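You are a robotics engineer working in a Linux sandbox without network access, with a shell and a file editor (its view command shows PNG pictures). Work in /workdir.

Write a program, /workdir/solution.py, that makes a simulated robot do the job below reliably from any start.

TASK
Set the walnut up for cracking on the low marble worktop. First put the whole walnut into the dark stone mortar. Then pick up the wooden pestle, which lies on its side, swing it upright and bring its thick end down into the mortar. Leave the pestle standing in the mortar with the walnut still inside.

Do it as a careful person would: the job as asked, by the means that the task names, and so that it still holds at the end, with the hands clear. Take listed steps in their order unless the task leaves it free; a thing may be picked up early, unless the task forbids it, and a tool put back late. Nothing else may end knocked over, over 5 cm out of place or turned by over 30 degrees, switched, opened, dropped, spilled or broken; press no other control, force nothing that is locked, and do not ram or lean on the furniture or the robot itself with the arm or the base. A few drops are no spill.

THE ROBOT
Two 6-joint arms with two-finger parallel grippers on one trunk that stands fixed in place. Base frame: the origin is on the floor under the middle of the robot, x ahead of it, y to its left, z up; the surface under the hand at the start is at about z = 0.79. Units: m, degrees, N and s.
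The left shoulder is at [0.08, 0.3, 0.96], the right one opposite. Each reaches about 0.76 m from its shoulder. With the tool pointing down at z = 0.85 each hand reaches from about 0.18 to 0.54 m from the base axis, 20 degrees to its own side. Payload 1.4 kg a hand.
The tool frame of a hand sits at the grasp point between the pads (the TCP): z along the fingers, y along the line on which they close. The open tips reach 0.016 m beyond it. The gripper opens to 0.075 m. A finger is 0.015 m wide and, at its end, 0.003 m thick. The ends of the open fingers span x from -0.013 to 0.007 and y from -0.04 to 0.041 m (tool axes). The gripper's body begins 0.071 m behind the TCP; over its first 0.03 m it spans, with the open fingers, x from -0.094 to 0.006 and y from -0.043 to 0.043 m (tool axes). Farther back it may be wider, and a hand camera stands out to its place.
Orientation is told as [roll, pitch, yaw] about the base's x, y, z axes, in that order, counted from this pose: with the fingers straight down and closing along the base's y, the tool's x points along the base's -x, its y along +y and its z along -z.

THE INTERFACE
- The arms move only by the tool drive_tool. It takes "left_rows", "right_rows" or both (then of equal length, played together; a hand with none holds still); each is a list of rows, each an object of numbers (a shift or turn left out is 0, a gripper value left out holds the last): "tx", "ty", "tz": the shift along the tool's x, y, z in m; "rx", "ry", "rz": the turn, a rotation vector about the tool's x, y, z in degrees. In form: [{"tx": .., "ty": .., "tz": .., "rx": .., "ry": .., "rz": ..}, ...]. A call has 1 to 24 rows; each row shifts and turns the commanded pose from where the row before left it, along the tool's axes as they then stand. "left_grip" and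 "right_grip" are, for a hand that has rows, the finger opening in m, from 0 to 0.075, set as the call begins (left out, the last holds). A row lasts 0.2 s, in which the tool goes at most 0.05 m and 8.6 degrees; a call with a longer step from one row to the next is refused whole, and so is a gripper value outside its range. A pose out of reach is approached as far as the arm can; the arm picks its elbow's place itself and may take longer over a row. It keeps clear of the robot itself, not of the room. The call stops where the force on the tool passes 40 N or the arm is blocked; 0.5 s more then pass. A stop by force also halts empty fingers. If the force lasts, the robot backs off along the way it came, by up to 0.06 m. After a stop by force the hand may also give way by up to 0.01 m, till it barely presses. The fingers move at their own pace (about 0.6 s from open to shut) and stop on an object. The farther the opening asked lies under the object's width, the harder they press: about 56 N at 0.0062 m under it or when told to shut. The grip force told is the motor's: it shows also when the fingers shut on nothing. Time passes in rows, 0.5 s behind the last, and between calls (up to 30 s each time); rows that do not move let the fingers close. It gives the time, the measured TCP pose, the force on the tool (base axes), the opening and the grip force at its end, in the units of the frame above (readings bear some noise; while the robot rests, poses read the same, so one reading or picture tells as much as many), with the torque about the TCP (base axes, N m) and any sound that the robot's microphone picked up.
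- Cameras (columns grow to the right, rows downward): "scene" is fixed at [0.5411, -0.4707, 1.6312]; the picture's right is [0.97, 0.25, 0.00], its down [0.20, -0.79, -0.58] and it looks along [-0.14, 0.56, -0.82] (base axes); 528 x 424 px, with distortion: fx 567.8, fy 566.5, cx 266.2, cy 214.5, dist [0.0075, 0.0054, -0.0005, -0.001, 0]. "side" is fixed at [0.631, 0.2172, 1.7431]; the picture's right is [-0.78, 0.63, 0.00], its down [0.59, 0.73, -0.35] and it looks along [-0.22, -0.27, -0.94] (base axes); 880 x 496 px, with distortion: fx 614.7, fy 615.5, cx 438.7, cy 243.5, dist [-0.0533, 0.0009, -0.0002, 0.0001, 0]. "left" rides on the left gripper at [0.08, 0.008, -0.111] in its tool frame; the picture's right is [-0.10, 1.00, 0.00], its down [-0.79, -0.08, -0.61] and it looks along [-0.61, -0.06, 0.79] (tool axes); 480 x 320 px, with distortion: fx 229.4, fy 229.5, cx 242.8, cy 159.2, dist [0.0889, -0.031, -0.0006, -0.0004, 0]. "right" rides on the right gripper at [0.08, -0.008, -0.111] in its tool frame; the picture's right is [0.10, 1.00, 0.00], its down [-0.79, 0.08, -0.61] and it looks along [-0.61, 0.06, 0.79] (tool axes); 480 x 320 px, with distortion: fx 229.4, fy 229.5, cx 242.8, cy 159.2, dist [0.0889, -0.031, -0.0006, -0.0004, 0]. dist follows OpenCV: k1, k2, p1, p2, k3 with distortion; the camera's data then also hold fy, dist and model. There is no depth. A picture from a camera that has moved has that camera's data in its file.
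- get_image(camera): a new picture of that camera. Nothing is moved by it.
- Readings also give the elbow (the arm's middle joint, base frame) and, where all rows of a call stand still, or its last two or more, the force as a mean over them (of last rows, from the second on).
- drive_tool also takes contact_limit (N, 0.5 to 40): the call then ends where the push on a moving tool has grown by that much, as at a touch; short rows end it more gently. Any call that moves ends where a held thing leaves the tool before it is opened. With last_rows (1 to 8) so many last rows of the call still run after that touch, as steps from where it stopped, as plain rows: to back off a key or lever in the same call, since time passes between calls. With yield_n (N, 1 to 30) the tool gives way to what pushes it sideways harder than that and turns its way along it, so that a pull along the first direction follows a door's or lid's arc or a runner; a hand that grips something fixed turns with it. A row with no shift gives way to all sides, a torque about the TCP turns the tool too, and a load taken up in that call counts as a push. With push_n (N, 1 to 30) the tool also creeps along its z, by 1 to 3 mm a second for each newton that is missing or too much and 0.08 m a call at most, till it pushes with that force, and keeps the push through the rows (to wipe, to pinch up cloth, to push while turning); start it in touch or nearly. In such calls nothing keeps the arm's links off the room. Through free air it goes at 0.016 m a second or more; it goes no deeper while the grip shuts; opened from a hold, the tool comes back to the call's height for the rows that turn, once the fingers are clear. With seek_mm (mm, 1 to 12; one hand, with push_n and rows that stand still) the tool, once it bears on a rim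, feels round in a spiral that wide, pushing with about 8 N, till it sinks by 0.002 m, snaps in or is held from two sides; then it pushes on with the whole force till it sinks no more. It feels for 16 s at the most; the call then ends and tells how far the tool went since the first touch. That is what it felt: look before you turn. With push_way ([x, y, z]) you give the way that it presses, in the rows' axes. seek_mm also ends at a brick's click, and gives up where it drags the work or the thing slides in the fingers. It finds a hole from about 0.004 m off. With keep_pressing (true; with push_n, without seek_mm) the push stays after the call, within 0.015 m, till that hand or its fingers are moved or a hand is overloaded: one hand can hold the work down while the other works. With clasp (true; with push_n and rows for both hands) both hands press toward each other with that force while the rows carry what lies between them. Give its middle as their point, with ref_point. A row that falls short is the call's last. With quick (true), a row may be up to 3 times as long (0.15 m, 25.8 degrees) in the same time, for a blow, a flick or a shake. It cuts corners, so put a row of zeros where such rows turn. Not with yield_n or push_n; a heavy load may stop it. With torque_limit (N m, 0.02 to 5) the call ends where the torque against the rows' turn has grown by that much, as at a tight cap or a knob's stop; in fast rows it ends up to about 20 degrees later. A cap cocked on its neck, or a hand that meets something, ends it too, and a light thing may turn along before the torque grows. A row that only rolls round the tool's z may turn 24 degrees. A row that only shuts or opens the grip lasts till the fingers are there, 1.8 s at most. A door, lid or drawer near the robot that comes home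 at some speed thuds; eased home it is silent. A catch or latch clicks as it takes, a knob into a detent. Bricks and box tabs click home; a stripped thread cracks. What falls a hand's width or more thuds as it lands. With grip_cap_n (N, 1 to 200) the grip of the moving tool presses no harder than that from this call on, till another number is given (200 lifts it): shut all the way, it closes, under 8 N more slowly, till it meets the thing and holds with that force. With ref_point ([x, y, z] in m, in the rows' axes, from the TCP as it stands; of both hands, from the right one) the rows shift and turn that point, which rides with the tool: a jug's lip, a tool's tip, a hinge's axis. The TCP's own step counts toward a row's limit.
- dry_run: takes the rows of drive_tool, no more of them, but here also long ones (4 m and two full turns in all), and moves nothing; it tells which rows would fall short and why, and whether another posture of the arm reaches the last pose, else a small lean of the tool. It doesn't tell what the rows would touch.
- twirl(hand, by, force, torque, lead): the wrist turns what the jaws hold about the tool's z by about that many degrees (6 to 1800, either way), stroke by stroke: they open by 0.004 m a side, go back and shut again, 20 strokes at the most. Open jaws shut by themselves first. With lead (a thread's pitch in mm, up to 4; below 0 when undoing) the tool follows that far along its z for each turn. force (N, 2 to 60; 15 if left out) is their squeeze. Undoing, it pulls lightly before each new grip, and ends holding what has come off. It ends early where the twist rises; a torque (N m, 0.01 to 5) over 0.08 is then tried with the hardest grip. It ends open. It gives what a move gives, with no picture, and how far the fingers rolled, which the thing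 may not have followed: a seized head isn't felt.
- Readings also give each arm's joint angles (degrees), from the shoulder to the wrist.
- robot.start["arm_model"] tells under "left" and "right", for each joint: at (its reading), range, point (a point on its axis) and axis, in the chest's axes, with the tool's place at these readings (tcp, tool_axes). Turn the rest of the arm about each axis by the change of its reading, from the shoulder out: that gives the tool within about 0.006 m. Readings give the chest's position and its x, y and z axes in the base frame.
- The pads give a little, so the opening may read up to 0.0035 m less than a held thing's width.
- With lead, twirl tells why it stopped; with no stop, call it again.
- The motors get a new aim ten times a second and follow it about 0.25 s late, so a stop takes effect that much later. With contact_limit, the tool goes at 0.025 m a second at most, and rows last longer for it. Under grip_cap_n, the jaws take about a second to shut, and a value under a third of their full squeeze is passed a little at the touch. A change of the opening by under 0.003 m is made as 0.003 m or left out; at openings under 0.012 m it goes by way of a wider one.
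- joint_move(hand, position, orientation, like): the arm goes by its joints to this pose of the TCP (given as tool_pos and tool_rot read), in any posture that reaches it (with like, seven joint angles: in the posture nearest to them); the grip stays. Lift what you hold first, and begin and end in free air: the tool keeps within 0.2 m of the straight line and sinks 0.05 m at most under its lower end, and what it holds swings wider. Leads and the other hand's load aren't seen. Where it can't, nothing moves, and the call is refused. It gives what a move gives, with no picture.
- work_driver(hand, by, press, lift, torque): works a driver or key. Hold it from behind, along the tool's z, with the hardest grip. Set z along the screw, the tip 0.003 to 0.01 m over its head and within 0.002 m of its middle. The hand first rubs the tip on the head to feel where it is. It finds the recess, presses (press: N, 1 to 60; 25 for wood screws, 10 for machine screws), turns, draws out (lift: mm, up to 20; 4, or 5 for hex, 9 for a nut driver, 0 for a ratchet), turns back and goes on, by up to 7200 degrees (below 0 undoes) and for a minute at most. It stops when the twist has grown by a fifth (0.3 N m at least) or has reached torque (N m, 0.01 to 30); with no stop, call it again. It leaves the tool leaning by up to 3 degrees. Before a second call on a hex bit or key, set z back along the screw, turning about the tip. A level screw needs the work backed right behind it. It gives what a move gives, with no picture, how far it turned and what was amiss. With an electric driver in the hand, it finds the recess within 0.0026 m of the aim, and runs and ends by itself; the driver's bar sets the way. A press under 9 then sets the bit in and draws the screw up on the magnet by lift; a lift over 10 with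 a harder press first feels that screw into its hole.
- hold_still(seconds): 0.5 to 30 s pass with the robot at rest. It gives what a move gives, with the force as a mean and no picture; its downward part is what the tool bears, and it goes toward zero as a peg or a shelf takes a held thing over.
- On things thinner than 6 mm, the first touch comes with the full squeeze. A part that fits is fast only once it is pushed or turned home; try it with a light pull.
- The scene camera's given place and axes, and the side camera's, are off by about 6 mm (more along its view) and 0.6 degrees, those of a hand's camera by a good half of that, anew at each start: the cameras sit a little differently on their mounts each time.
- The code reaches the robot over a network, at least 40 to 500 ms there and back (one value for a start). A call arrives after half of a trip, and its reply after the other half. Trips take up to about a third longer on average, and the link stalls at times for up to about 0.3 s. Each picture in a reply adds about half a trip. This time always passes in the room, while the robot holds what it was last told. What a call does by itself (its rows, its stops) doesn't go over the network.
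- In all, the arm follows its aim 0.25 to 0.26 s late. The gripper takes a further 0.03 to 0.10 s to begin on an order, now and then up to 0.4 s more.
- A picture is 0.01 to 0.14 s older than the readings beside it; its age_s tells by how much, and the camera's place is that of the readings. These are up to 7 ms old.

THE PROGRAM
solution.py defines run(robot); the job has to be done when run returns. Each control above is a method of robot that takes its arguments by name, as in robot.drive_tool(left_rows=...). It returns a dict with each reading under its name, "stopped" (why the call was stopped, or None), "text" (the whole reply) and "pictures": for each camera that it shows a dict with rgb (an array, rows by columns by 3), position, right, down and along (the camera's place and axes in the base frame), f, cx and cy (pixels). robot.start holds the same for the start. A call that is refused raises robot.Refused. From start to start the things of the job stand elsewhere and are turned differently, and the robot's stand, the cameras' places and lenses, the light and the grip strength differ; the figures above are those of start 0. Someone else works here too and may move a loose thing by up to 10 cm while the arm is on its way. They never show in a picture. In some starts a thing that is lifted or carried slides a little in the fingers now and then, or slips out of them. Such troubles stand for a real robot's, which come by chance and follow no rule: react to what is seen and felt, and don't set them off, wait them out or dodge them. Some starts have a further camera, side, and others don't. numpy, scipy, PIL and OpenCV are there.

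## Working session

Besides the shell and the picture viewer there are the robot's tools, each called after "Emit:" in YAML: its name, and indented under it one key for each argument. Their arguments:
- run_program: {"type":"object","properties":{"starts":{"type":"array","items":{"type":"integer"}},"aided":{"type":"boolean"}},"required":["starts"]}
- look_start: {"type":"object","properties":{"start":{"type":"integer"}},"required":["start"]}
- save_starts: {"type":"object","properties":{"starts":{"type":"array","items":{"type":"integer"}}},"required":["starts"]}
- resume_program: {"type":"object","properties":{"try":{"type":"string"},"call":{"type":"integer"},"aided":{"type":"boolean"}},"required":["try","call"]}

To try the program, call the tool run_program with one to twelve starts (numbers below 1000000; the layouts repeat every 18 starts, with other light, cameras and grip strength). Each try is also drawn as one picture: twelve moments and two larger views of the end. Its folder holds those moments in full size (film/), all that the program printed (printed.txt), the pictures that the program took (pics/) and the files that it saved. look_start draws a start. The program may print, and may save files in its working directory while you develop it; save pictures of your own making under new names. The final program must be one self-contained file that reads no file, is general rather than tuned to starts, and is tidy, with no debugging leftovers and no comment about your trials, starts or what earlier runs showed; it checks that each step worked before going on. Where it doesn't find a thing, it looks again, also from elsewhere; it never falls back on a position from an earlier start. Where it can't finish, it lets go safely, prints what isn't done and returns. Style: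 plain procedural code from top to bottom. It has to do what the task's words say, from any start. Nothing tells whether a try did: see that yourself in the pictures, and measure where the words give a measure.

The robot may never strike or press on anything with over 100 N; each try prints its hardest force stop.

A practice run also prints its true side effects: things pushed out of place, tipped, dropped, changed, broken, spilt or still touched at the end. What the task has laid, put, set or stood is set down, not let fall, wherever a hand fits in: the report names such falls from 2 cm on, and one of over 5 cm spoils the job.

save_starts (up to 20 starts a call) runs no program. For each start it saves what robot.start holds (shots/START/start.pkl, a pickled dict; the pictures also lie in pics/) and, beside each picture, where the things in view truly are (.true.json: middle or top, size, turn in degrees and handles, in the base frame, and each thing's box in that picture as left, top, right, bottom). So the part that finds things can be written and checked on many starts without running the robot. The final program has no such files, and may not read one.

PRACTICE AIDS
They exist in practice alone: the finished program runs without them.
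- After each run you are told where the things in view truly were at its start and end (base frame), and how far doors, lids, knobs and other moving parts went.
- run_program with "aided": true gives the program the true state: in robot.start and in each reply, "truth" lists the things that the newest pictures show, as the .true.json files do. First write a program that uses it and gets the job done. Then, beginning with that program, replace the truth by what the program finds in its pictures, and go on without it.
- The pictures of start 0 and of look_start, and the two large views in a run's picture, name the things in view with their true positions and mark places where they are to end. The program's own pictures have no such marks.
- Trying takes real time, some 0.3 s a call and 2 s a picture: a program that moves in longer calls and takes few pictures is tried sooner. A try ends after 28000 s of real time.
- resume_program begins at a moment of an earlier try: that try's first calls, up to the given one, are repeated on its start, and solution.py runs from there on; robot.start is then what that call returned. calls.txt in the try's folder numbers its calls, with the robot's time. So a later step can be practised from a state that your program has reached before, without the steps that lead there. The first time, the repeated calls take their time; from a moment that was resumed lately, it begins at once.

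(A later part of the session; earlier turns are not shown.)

Emit:
run_program:
  starts: [17,2,8]
  aided: true

```text
start 17: the program ran to its end; ended at 183 s after 100 calls; force stops 0; side effects: mortar was pushed out of place; picture: runs/022_start17/film.png
truly, at the start (base frame, m): walnut middle [0.595, -0.103, 0.806], turned 146.0 degrees; stone mortar middle [0.471, -0.015, 0.848], turned -74.0 degrees; pestle middle [0.55, 0.2, 0.807], turned 0.0 degrees; curtain ring middle [0.332, -0.316, 0.7], slid to 0.0 (shut 0.0, open 0.558); pecorino piece middle [0.62, -0.34, 0.825], turned -96.0 degrees; pecorino piece middle [0.62, -0.4, 0.825], turned -82.0 degrees; wooden board middle [0.65, -0.37, 0.8], turned -90.0 degrees; curtain ring middle [0.332, 0.105, 0.7], slid to 0.0 (shut 0.0, open 0.239); dry bread crust middle [0.675, -0.34, 0.825], turned -98.0 degrees; dry bread crust middle [0.675, -0.4, 0.825], turned -95.0 degrees; curtain ring middle [0.332, 0.735, 0.87], slid to 0.0 (shut 0.0, open 0.08); bowl middle [0.665, -0.65, 0.821], turned 103.0 degrees
truly, at the end (base frame, m): walnut middle [0.595, -0.103, 0.806], turned 146.0 degrees; stone mortar middle [0.488, -0.108, 0.848], turned -55.0 degrees; pestle middle [0.55, 0.2, 0.807], turned 0.0 degrees; pecorino piece middle [0.62, -0.34, 0.825], turned -96.0 degrees; curtain ring middle [0.332, -0.316, 0.7], slid to 0.0 (shut 0.0, open 0.558); pecorino piece middle [0.62, -0.4, 0.825], turned -82.0 degrees; wooden board middle [0.65, -0.37, 0.8], turned -90.0 degrees; dry bread crust middle [0.675, -0.34, 0.825], turned -98.0 degrees; dry bread crust middle [0.675, -0.4, 0.825], turned -95.0 degrees
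truly, parts that move: curtain ring slides from 0 (shut) to 558 (open) mm: 0 at the start, 0 to 0 on the way, 0 at the end; curtain ring slides from 0 (shut) to 239 (open) mm: 0 at the start, 0 to 0 on the way, 0 at the end; curtain ring slides from 0 (shut) to 80 (open) mm: 0 at the start, 0 to 0 on the way, 0 at the end; curtain ring slides from 0 (shut) to 159 (open) mm: 0 at the start, 0 to 0 on the way, 0 at the end; curtain ring slides from 0 (shut) to 638 (open) mm: 0 at the start, 0 to 0 on the way, 0 at the end
Trying again: the mortar has been moved.
Trying again: the left hand cannot get at the walnut.
Trying again: the left hand cannot get at the walnut.
Trying again: the left hand cannot get at the walnut.
Trying again: the left hand cannot get at the walnut.
Trying again: the left hand cannot get at the walnut.
Trying again: the left hand cannot get at the walnut.
Trying again: the left hand cannot get at the walnut.
Trying again: the left hand cannot get at the walnut.
Trying again: the left hand cannot get at the walnut.
Not done: the walnut has not been seen in the mortar, and the pestle has not been stood beside it.

start 2: the program ran to its end; ended at 251 s after 96 calls; force stops 0; side effects: mortar was pushed out of place; picture: runs/022_start2/film.png
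truly, at the start (base frame, m): walnut middle [0.612, -0.102, 0.806], turned 3.0 degrees; stone mortar middle [0.441, -0.042, 0.848], turned 165.0 degrees; pestle middle [0.55, 0.15, 0.807], turned 0.0 degrees; curtain ring middle [0.332, 0.318, 0.7], slid to 0.0 (shut 0.0, open 0.08); curtain ring middle [0.332, -0.252, 0.7], slid to 0.0 (shut 0.0, open 0.478); curtain ring middle [0.332, -0.366, 0.7], slid to 0.0 (shut 0.0, open 0.558); curtain ring middle [0.332, 0.176, 0.7], slid to 0.0 (shut 0.0, open 0.159); pecorino piece middle [0.62, -0.39, 0.825], turned -96.0 degrees; curtain ring middle [0.332, -0.455, 0.7], slid to 0.0 (shut 0.0, open 0.638); curtain ring middle [0.332, -0.14, 0.7], slid to 0.0 (shut 0.0, open 0.399); pecorino piece middle [0.62, -0.45, 0.825], turned -82.0 degrees; wooden board middle [0.65, -0.42, 0.8], turned -90.0 degrees; dry bread crust middle [0.675, -0.39, 0.825], turned -98.0 degrees; curtain ring middle [0.332, 0.055, 0.7], slid to 0.0 (shut 0.0, open 0.239); dry bread crust middle [0.675, -0.45, 0.825], turned -95.0 degrees; curtain ring middle [0.332, -0.051, 0.7], slid to 0.0 (shut 0.0, open 0.319)
truly, at the end (base frame, m): walnut middle [0.612, -0.102, 0.806], turned 3.0 degrees; stone mortar middle [0.534, -0.102, 0.848], turned -174.0 degrees; pestle middle [0.55, 0.15, 0.807], turned 0.0 degrees; curtain ring middle [0.332, -0.252, 0.7], slid to 0.0 (shut 0.0, open 0.478); curtain ring middle [0.332, 0.318, 0.7], slid to 0.0 (shut 0.0, open 0.08); curtain ring middle [0.332, -0.366, 0.7], slid to 0.0 (shut 0.0, open 0.558); pecorino piece middle [0.62, -0.39, 0.825], turned -96.0 degrees; curtain ring middle [0.332, 0.176, 0.7], slid to 0.0 (shut 0.0, open 0.159); pecorino piece middle [0.62, -0.45, 0.825], turned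 -82.0 degrees; curtain ring middle [0.332, -0.455, 0.7], slid to 0.0 (shut 0.0, open 0.638); curtain ring middle [0.332, -0.14, 0.7], slid to 0.0 (shut 0.0, open 0.399); wooden board middle [0.65, -0.42, 0.8], turned -90.0 degrees; dry bread crust middle [0.675, -0.39, 0.825], turned -98.0 degrees; dry bread crust middle [0.675, -0.45, 0.825], turned -95.0 degrees; curtain ring middle [0.332, 0.055, 0.7], slid to 0.0 (shut 0.0, open 0.239)
truly, parts that move: curtain ring slides from 0 (shut) to 80 (open) mm: 0 at the start, 0 to 0 on the way, 0 at the end; curtain ring slides from 0 (shut) to 478 (open) mm: 0 at the start, 0 to 0 on the way, 0 at the end; curtain ring slides from 0 (shut) to 558 (open) mm: 0 at the start, 0 to 0 on the way, 0 at the end; curtain ring slides from 0 (shut) to 159 (open) mm: 0 at the start, 0 to 0 on the way, 0 at the end; curtain ring slides from 0 (shut) to 638 (open) mm: 0 at the start, 0 to 0 on the way, 0 at the end; curtain ring slides from 0 (shut) to 399 (open) mm: 0 at the start, 0 to 0 on the way, 0 at the end; curtain ring slides from 0 (shut) to 239 (open) mm: 0 at the start, 0 to 0 on the way, 0 at the end; curtain ring slides from 0 (shut) to 319 (open) mm: 0 at the start, 0 to 0 on the way, 0 at the end
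Trying again: the left hand cannot get at the walnut.
Trying again: the left hand cannot get at the walnut.
Trying again: the left hand cannot get at the walnut.
Trying again: the left hand cannot get at the walnut.
Trying again: the left hand cannot get at the walnut.
Trying again: the left hand cannot get at the walnut.
Trying again: the left hand cannot get at the walnut.
Trying again: the left hand cannot get at the walnut.
Trying again: the left hand cannot get at the walnut.
Trying again: the left hand cannot get at the walnut.
Not done: the walnut has not been seen in the mortar, and the pestle has not been stood beside it.

start 8: the program ran to its end; ended at 209 s after 151 calls; force stops 0; side effects: mortar was pushed out of place; picture: runs/022_start8/film.png
truly, at the start (base frame, m): walnut middle [0.443, -0.266, 0.806], turned -55.0 degrees; stone mortar middle [0.472, -0.039, 0.848], turned 103.0 degrees; pestle middle [0.55, 0.1, 0.807], turned 0.0 degrees; curtain ring middle [0.332, -0.302, 0.7], slid to 0.0 (shut 0.0, open 0.478); curtain ring middle [0.332, -0.19, 0.7], slid to 0.0 (shut 0.0, open 0.399); curtain ring middle [0.332, 0.126, 0.7], slid to 0.0 (shut 0.0, open 0.159); pecorino piece middle [0.62, -0.44, 0.825], turned -96.0 degrees; curtain ring middle [0.332, -0.101, 0.7], slid to 0.0 (shut 0.0, open 0.319); pecorino piece middle [0.62, -0.5, 0.825], turned -82.0 degrees; wooden board middle [0.65, -0.47, 0.8], turned -90.0 degrees; dry bread crust middle [0.675, -0.44, 0.825], turned -98.0 degrees; dry bread crust middle [0.675, -0.5, 0.825], turned -95.0 degrees
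truly, at the end (base frame, m): walnut middle [0.52, 0.021, 0.835], turned -34.0 degrees; stone mortar middle [0.514, 0.004, 0.848], turned 130.0 degrees; pestle middle [0.522, -0.037, 0.915], turned -171.0 degrees; pecorino piece middle [0.62, -0.44, 0.825], turned -96.0 degrees; pecorino piece middle [0.62, -0.5, 0.825], turned -82.0 degrees; dry bread crust middle [0.675, -0.44, 0.825], turned -98.0 degrees; wooden board middle [0.65, -0.47, 0.8], turned -90.0 degrees; dry bread crust middle [0.675, -0.5, 0.825], turned -95.0 degrees
truly, parts that move: curtain ring slides from 0 (shut) to 478 (open) mm: 0 at the start, 0 to 0 on the way, 0 at the end; curtain ring slides from 0 (shut) to 399 (open) mm: 0 at the start, 0 to 0 on the way, 0 at the end; curtain ring slides from 0 (shut) to 159 (open) mm: 0 at the start, 0 to 0 on the way, 0 at the end; curtain ring slides from 0 (shut) to 319 (open) mm: 0 at the start, 0 to 0 on the way, 0 at the end; curtain ring slides from 0 (shut) to 239 (open) mm: 0 at the start, 0 to 0 on the way, 0 at the end; curtain ring slides from 0 (shut) to 80 (open) mm: 0 at the start, 0 to 0 on the way, 0 at the end
The walnut is in the mortar and the pestle stands in it.
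```

```bash
cd /workdir; for r in 17 2 8; do echo == $r; grep -E "TROUBLE|^slide|^pinch|TRUE pinched|TRUE slid mortar|^beside|^located False #[0-9]+ mortar" runs/022_start$r/trace.txt | sed 's/| walnut.*//' | cut -c1-170 | head -19; done; grep -B3 -A14 "^pinch" runs/022_start2/trace.txt | cut -c1-190 | head -24
```

```text
== 17
located False #1 mortar [ 0.4667 -0.0136  0.848 ] [0. 0. 1.] q 0.00 vs truth [-4.  1.  0.]
TROUBLE prelude [ 0.029 -0.078  0.   ]
slide right [ 0.029 -0.078  0.   ]
pinch right 1.6666666666666667 [135.0, -90.0, 20.0, 25.0, 0.016] [0.4387 0.0286 0.8973]
located False #6 mortar [0.4146 0.0388 0.848 ] [0. 0. 1.] q 0.00 vs truth [-9. -1.  0.]
TROUBLE the mortar has been moved
located False #8 mortar [0.419  0.0412 0.848 ] [0. 0. 1.] q 0.00 vs truth [-5.  1.  0.]
TROUBLE prelude [ 0.076 -0.133  0.   ]
slide right [ 0.076 -0.133  0.   ]
pinch right 1.6666666666666667 [135.0, -90.0, 20.0, 23.0, 0.016] [0.3937 0.0866 0.8973]
TRUE pinched #14 mortar [0.426, 0.035, 0.851] y-69.0 t4 z[0.787, 0.914] 
TRUE slid mortar #15 mortar [0.523, -0.121, 0.848] y-69.0 t0 z[0.79, 0.906] 
located False #17 mortar [ 0.5193 -0.1195  0.848 ] [0. 0. 1.] q 0.00 vs truth [-4.  2.  0.]
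slide right [-0.039  0.014  0.   ]
pinch right 1.6666666666666667 [105.0, -90.0, 20.0, 21.0, 0.016] [ 0.5143 -0.0658  0.8973]
TRUE pinched #23 mortar [0.523, -0.127, 0.85] y-63.0 t3 z[0.788, 0.911] 
TRUE slid mortar #24 mortar [0.492, -0.115, 0.85] y-61.0 t3 z[0.788, 0.913] 
located False #26 mortar [ 0.4845 -0.1061  0.848 ] [0. 0. 1.] q 0.00 vs truth [-3.  2.  0.]
beside #27 mortar [ 0.4892 -0.106   0.8473] [ 0.01 -0.02  1.  ] q 0.95 seen 0.89 fill 0.97 apart 0.90 strain 0.4 vs truth [ 1.  2. -1.]
== 2
located False #1 mortar [ 0.4473 -0.037   0.848 ] [0. 0. 1.] q 0.00 vs truth [6. 5. 0.]
TROUBLE prelude [ 0.078 -0.06   0.   ]
slide right [ 0.078 -0.06   0.   ]
pinch right 1.75 [120.0, -90.0, 15.0, 21.0, 0.016] [0.4098 0.0188 0.8975]
TRUE pinched #7 mortar [0.444, -0.046, 0.848] y173.0 t0 z[0.79, 0.907] 
TRUE slid mortar #8 mortar [0.533, -0.099, 0.848] y175.0 t0 z[0.79, 0.906] 
located False #10 mortar [ 0.5405 -0.0941  0.848 ] [0. 0. 1.] q 0.00 vs truth [6. 6. 0.]
TROUBLE prelude [-0.015 -0.002  0.   ]
slide right [-0.015 -0.002  0.   ]
pinch right 1.6666666666666667 [135.0, -90.0, 20.0, 25.0, 0.016] [ 0.4934 -0.0513  0.8973]
TRUE pinched #16 mortar [0.538, -0.104, 0.848] y-178.0 t0 z[0.79, 0.906] 
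TRUE slid mortar #17 mortar [0.536, -0.103, 0.849] y-177.0 t2 z[0.789, 0.91] 
located False #19 mortar [ 0.5403 -0.0956  0.848 ] [0. 0. 1.] q 0.00 vs truth [6. 6. 0.]
beside #20 mortar [ 0.527  -0.092   0.8372] [ 0.08 -0.04  1.  ] q 0.86 seen 0.89 fill 0.98 apart 0.90 strain 2.2 vs truth [ -7.  10. -11.]
TROUBLE the left hand cannot get at the walnut
located False #22 mortar [ 0.5408 -0.0958  0.848 ] [0. 0. 1.] q 0.00 vs truth [7. 6. 0.]
beside #23 mortar [ 0.5265 -0.0924  0.8369] [ 0.08 -0.04  1.  ] q 0.86 seen 0.88 fill 0.99 apart 0.92 strain 2.0 vs truth [ -7.  10. -11.]
TROUBLE the left hand cannot get at the walnut
located False #25 mortar [ 0.5405 -0.0961  0.848 ] [0. 0. 1.] q 0.00 vs truth [6. 6. 0.]
== 8
located False #1 mortar [ 0.4718 -0.0412  0.848 ] [0. 0. 1.] q 0.00 vs truth [-0. -2.  0.]
TROUBLE prelude [0.056 0.06  0.   ]
slide left [0.056 0.06  0.   ]
pinch left 1.6666666666666667 [195.0, 90.0, 20.0, 20.0, 0.016] [ 0.4137 -0.059   0.8973]
TRUE pinched #7 mortar [0.472, -0.04, 0.848] y102.0 t0 z[0.79, 0.906] 
TRUE slid mortar #8 mortar [0.535, 0.013, 0.849] y98.0 t2 z[0.789, 0.91] 
located False #10 mortar [0.5326 0.009  0.848 ] [0. 0. 1.] q 0.00 vs truth [-0. -4.  0.]
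slide left [-0.032 -0.027  0.   ]
pinch left 1.5833333333333333 [90.0, -90.0, 25.0, 22.0, 0.016] [0.5313 0.0616 0.897 ]
TRUE pinched #16 mortar [0.533, 0.006, 0.85] y104.0 t3 z[0.789, 0.912] 
TRUE slid mortar #17 mortar [0.527, 0.002, 0.853] y108.0 t7 z[0.784, 0.921] 
located False #19 mortar [0.514 0.001 0.848] [0. 0. 1.] q 0.00 vs truth [-0. -3.  0.]
beside #20 mortar [0.5158 0.0017 0.8498] [ 0.01 -0.01  1.  ] q 0.90 seen 0.61 fill 0.98 apart 0.98 strain 1.3 vs truth [ 2. -2.  2.]
located False #36 mortar [0.5139 0.0012 0.848 ] [0. 0. 1.] q 0.00 vs truth [-0. -3.  0.]
located False #68 mortar [0.5141 0.0015 0.848 ] [0. 0. 1.] q 0.00 vs truth [ 0. -2.  0.]
  travel 1 -0.018 [0.078 0.087]
    c3 t7 r n12  -> [0.4095, -0.0648, 1.0114] [0.1, -15.5, 33.8] gap 0.0750 F[-3.4, -1.9, -3.1] 
close #2 mortar [ 0.4409 -0.0302  0.8537] [-0.   -0.04  1.  ] q 0.87 seen 1.00 fill 0.96 apart 1.00 strain 1.4 vs truth [-0. 12.  6.]
pinch right 1.75 [120.0, -90.0, 15.0, 21.0, 0.016] [0.4098 0.0188 0.8975]
    c5 t9 r n4 {'right_grip': 0.04, 'grip_cap_n': 200} -> [0.4088, -0.0645, 1.0121] [0.1, -15.4, 34.0] gap 0.0400 F[-4.9, -3.1, -2.3] 
  travel 1 -0.012 [0.089 0.038]
    c6 t10 r n3  -> [0.4034, 0.017, 0.9621] [0.9, -17.6, 30.0] gap 0.0400 F[1.4, 0.6, 1.8] 
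still? scene 0.002 #4 mortar [ 0.4552 -0.0304  0.8528] [ 0. -0.  1.] q 0.99 seen 0.88 fill 0.94 apart 0.90 strain 0.3 vs truth [14. 12.  5.]
still? side 0.000 #4 mortar [ 0.4398 -0.0424  0.85  ] [ 0. -0.  1.] q 0.00 seen 0.00 fill 0.00 apart 0.00 strain 0.0 vs truth [-1. -0.  2.]
  travel 1 -0.004 [0.042 0.023]
    c9 t12 r n1  -> [0.4062, 0.0157, 0.9334] [-0.3, -14.5, 30.0] gap 0.0400 F[1.8, 3.7, 1.4] 
still? scene 0.002 #6 mortar [ 0.455  -0.0307  0.8521] [ 0. -0.  1.] q 0.94 seen 0.74 fill 0.96 apart 0.94 strain 0.2 vs truth [14. 11.  4.]
still? side 0.001 #6 mortar [ 0.4403 -0.0424  0.8501] [ 0. -0.  1.] q 0.36 seen 0.11 fill 0.88 apart 1.00 strain 0.0 vs truth [-1. -0.  2.]
    c12 t14 r n5  -> [0.4105, 0.0206, 0.9002] [-0.1, -15.5, 30.0] gap 0.0400 F[0.3, -0.4, 0.3] 
    c13 t15 r n4 {'right_grip': 0.0, 'grip_cap_n': 200} -> [0.411, 0.0092, 0.9] [-2.4, -14.3, 29.4] gap 0.0085 F[-0.8, 0.4, 3.8] 
TRUE pinched #7 mortar [0.444, -0.046, 0.848] y173.0 t0 z[0.79, 0.907] | walnut [0.612, -0.102, 0.806] y3.0 t0 z[0.79, 0.821] | pestle [0.55, 0.15, 0.807] y0.0 t92 z[0.785, 0.828] |
    c15 t21 r n24  -> [0.4359, -0.0137, 0.9157] [7.4, -9.5, 28.7] gap 0.0085 F[-13.4, 0.5, 7.0] 
    c16 t22 r n1  -> [0.437, -0.0147, 0.9165] [7.8, -9.3, 28.6] gap 0.0085 F[-14.3, 0.5, 7.1] 
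--
  travel 1 -0.044 [0.128 0.082]
    c25 t46 r n12  -> [0.4904, -0.1177, 1.0159] [-0.1, -21.1, 22.7] gap 0.0405 F[-8.3, -4.6, -4.7] 
close #11 mortar [ 0.5365 -0.0902  0.8538] [-0.01 -0.04  1.  ] q 0.95 seen 0.78 fill 0.96 apart 0.99 strain 1.3 vs truth [ 3. 10.  6.]
pinch right 1.6666666666666667 [135.0, -90.0, 20.0, 25.0, 0.016] [ 0.4934 -0.0513  0.8973]
    c27 t48 r n4 {'right_grip': 0.04, 'grip_cap_n': 200} -> [0.4904, -0.1175, 1.0161] [0.0, -21.1, 22.7] gap 0.0405 F[-5.6, -3.7, -3.9] 
```

View /workdir/runs/022_start8/film.png

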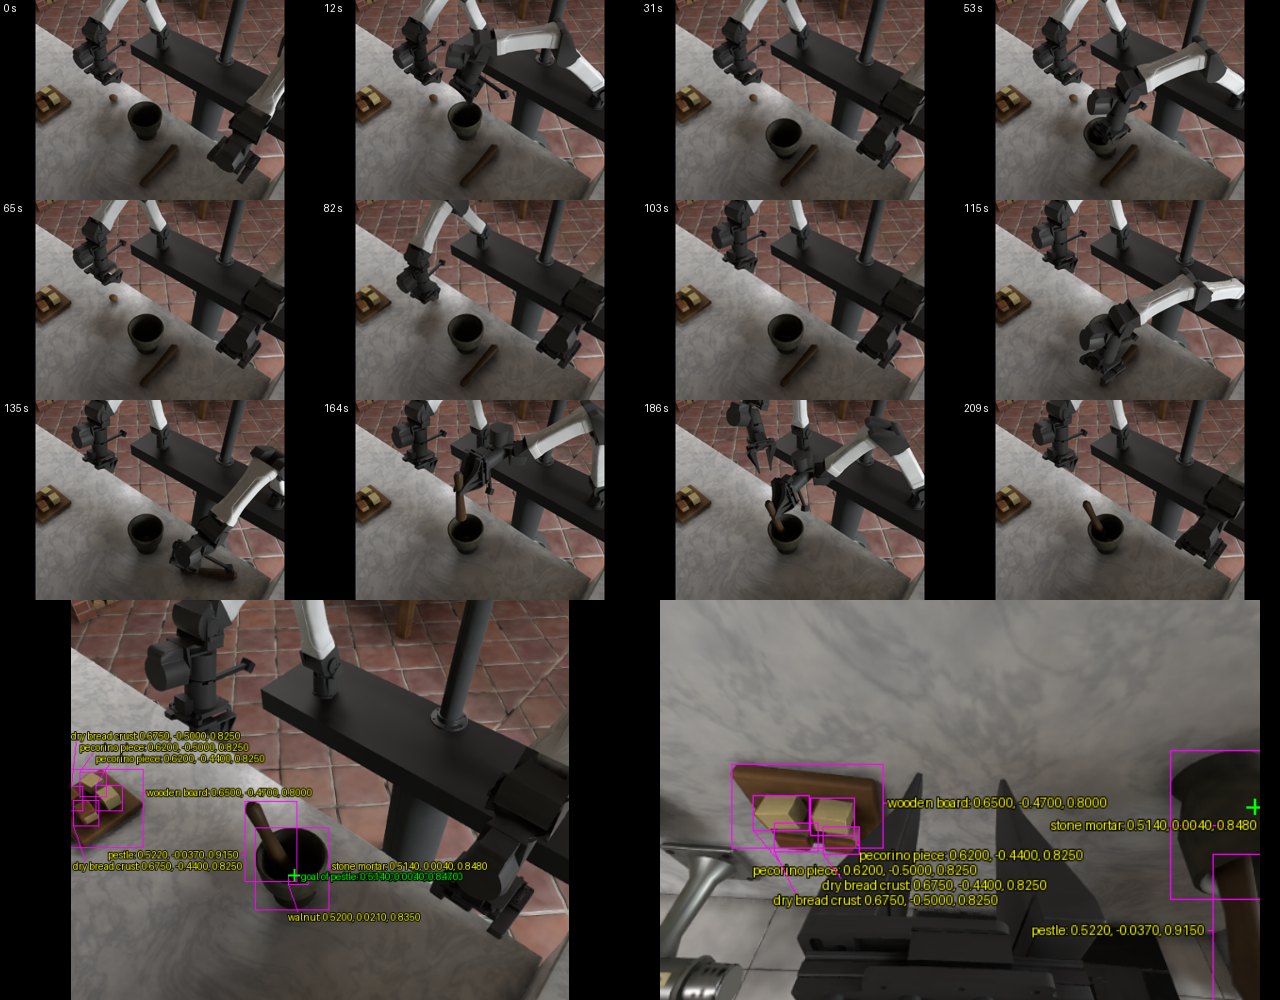

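```bash
cd /workdir; ls; wc -l src/*; cat dev/final.sh; cat dev/build.sh; cat dev/sum.sh
```

```text
dev
pics
runs
shots
solution.py
src
src_v1
src_v2
src_v3
src_v4
src_v5
src_v6
start0
  247 src/a_head.py
  409 src/b_vision.py
  295 src/c_plan.py
  105 src/d_move.py
  510 src/e_steps.py
 1566 total
cd /workdir; cat src/a_head.py src/b_vision.py src/c_plan.py src/d_move.py src/e_steps.py | grep -v '#dev$' > solution.py
python3 -c "import ast;ast.parse(open('solution.py').read())"
cd /workdir; (cat src/a_head.py src/b_vision.py src/c_plan.py src/d_move.py src/e_steps.py; echo "FLAGS='$*'"; cat dev/dbg.py) > solution.py; python3 -c "import ast;ast.parse(open('solution.py').read())"
# short account of runs: troubles, stand details
for r in "$@"; do echo "== $r"; sh dev/tr.sh $r 200 | grep "TROUBLE\|^stand \|^grasp \|^release \|relative\|seen-kin\|TRUE first\|TRUE slid\|TRUE le\|^first\|^slid\|standing?\|Traceback"| sed 's/mortar \[[^|]*| walnut \[[^|]*| pestle/pestle/; s/relative error/err/' | cut -c1-130; done
```

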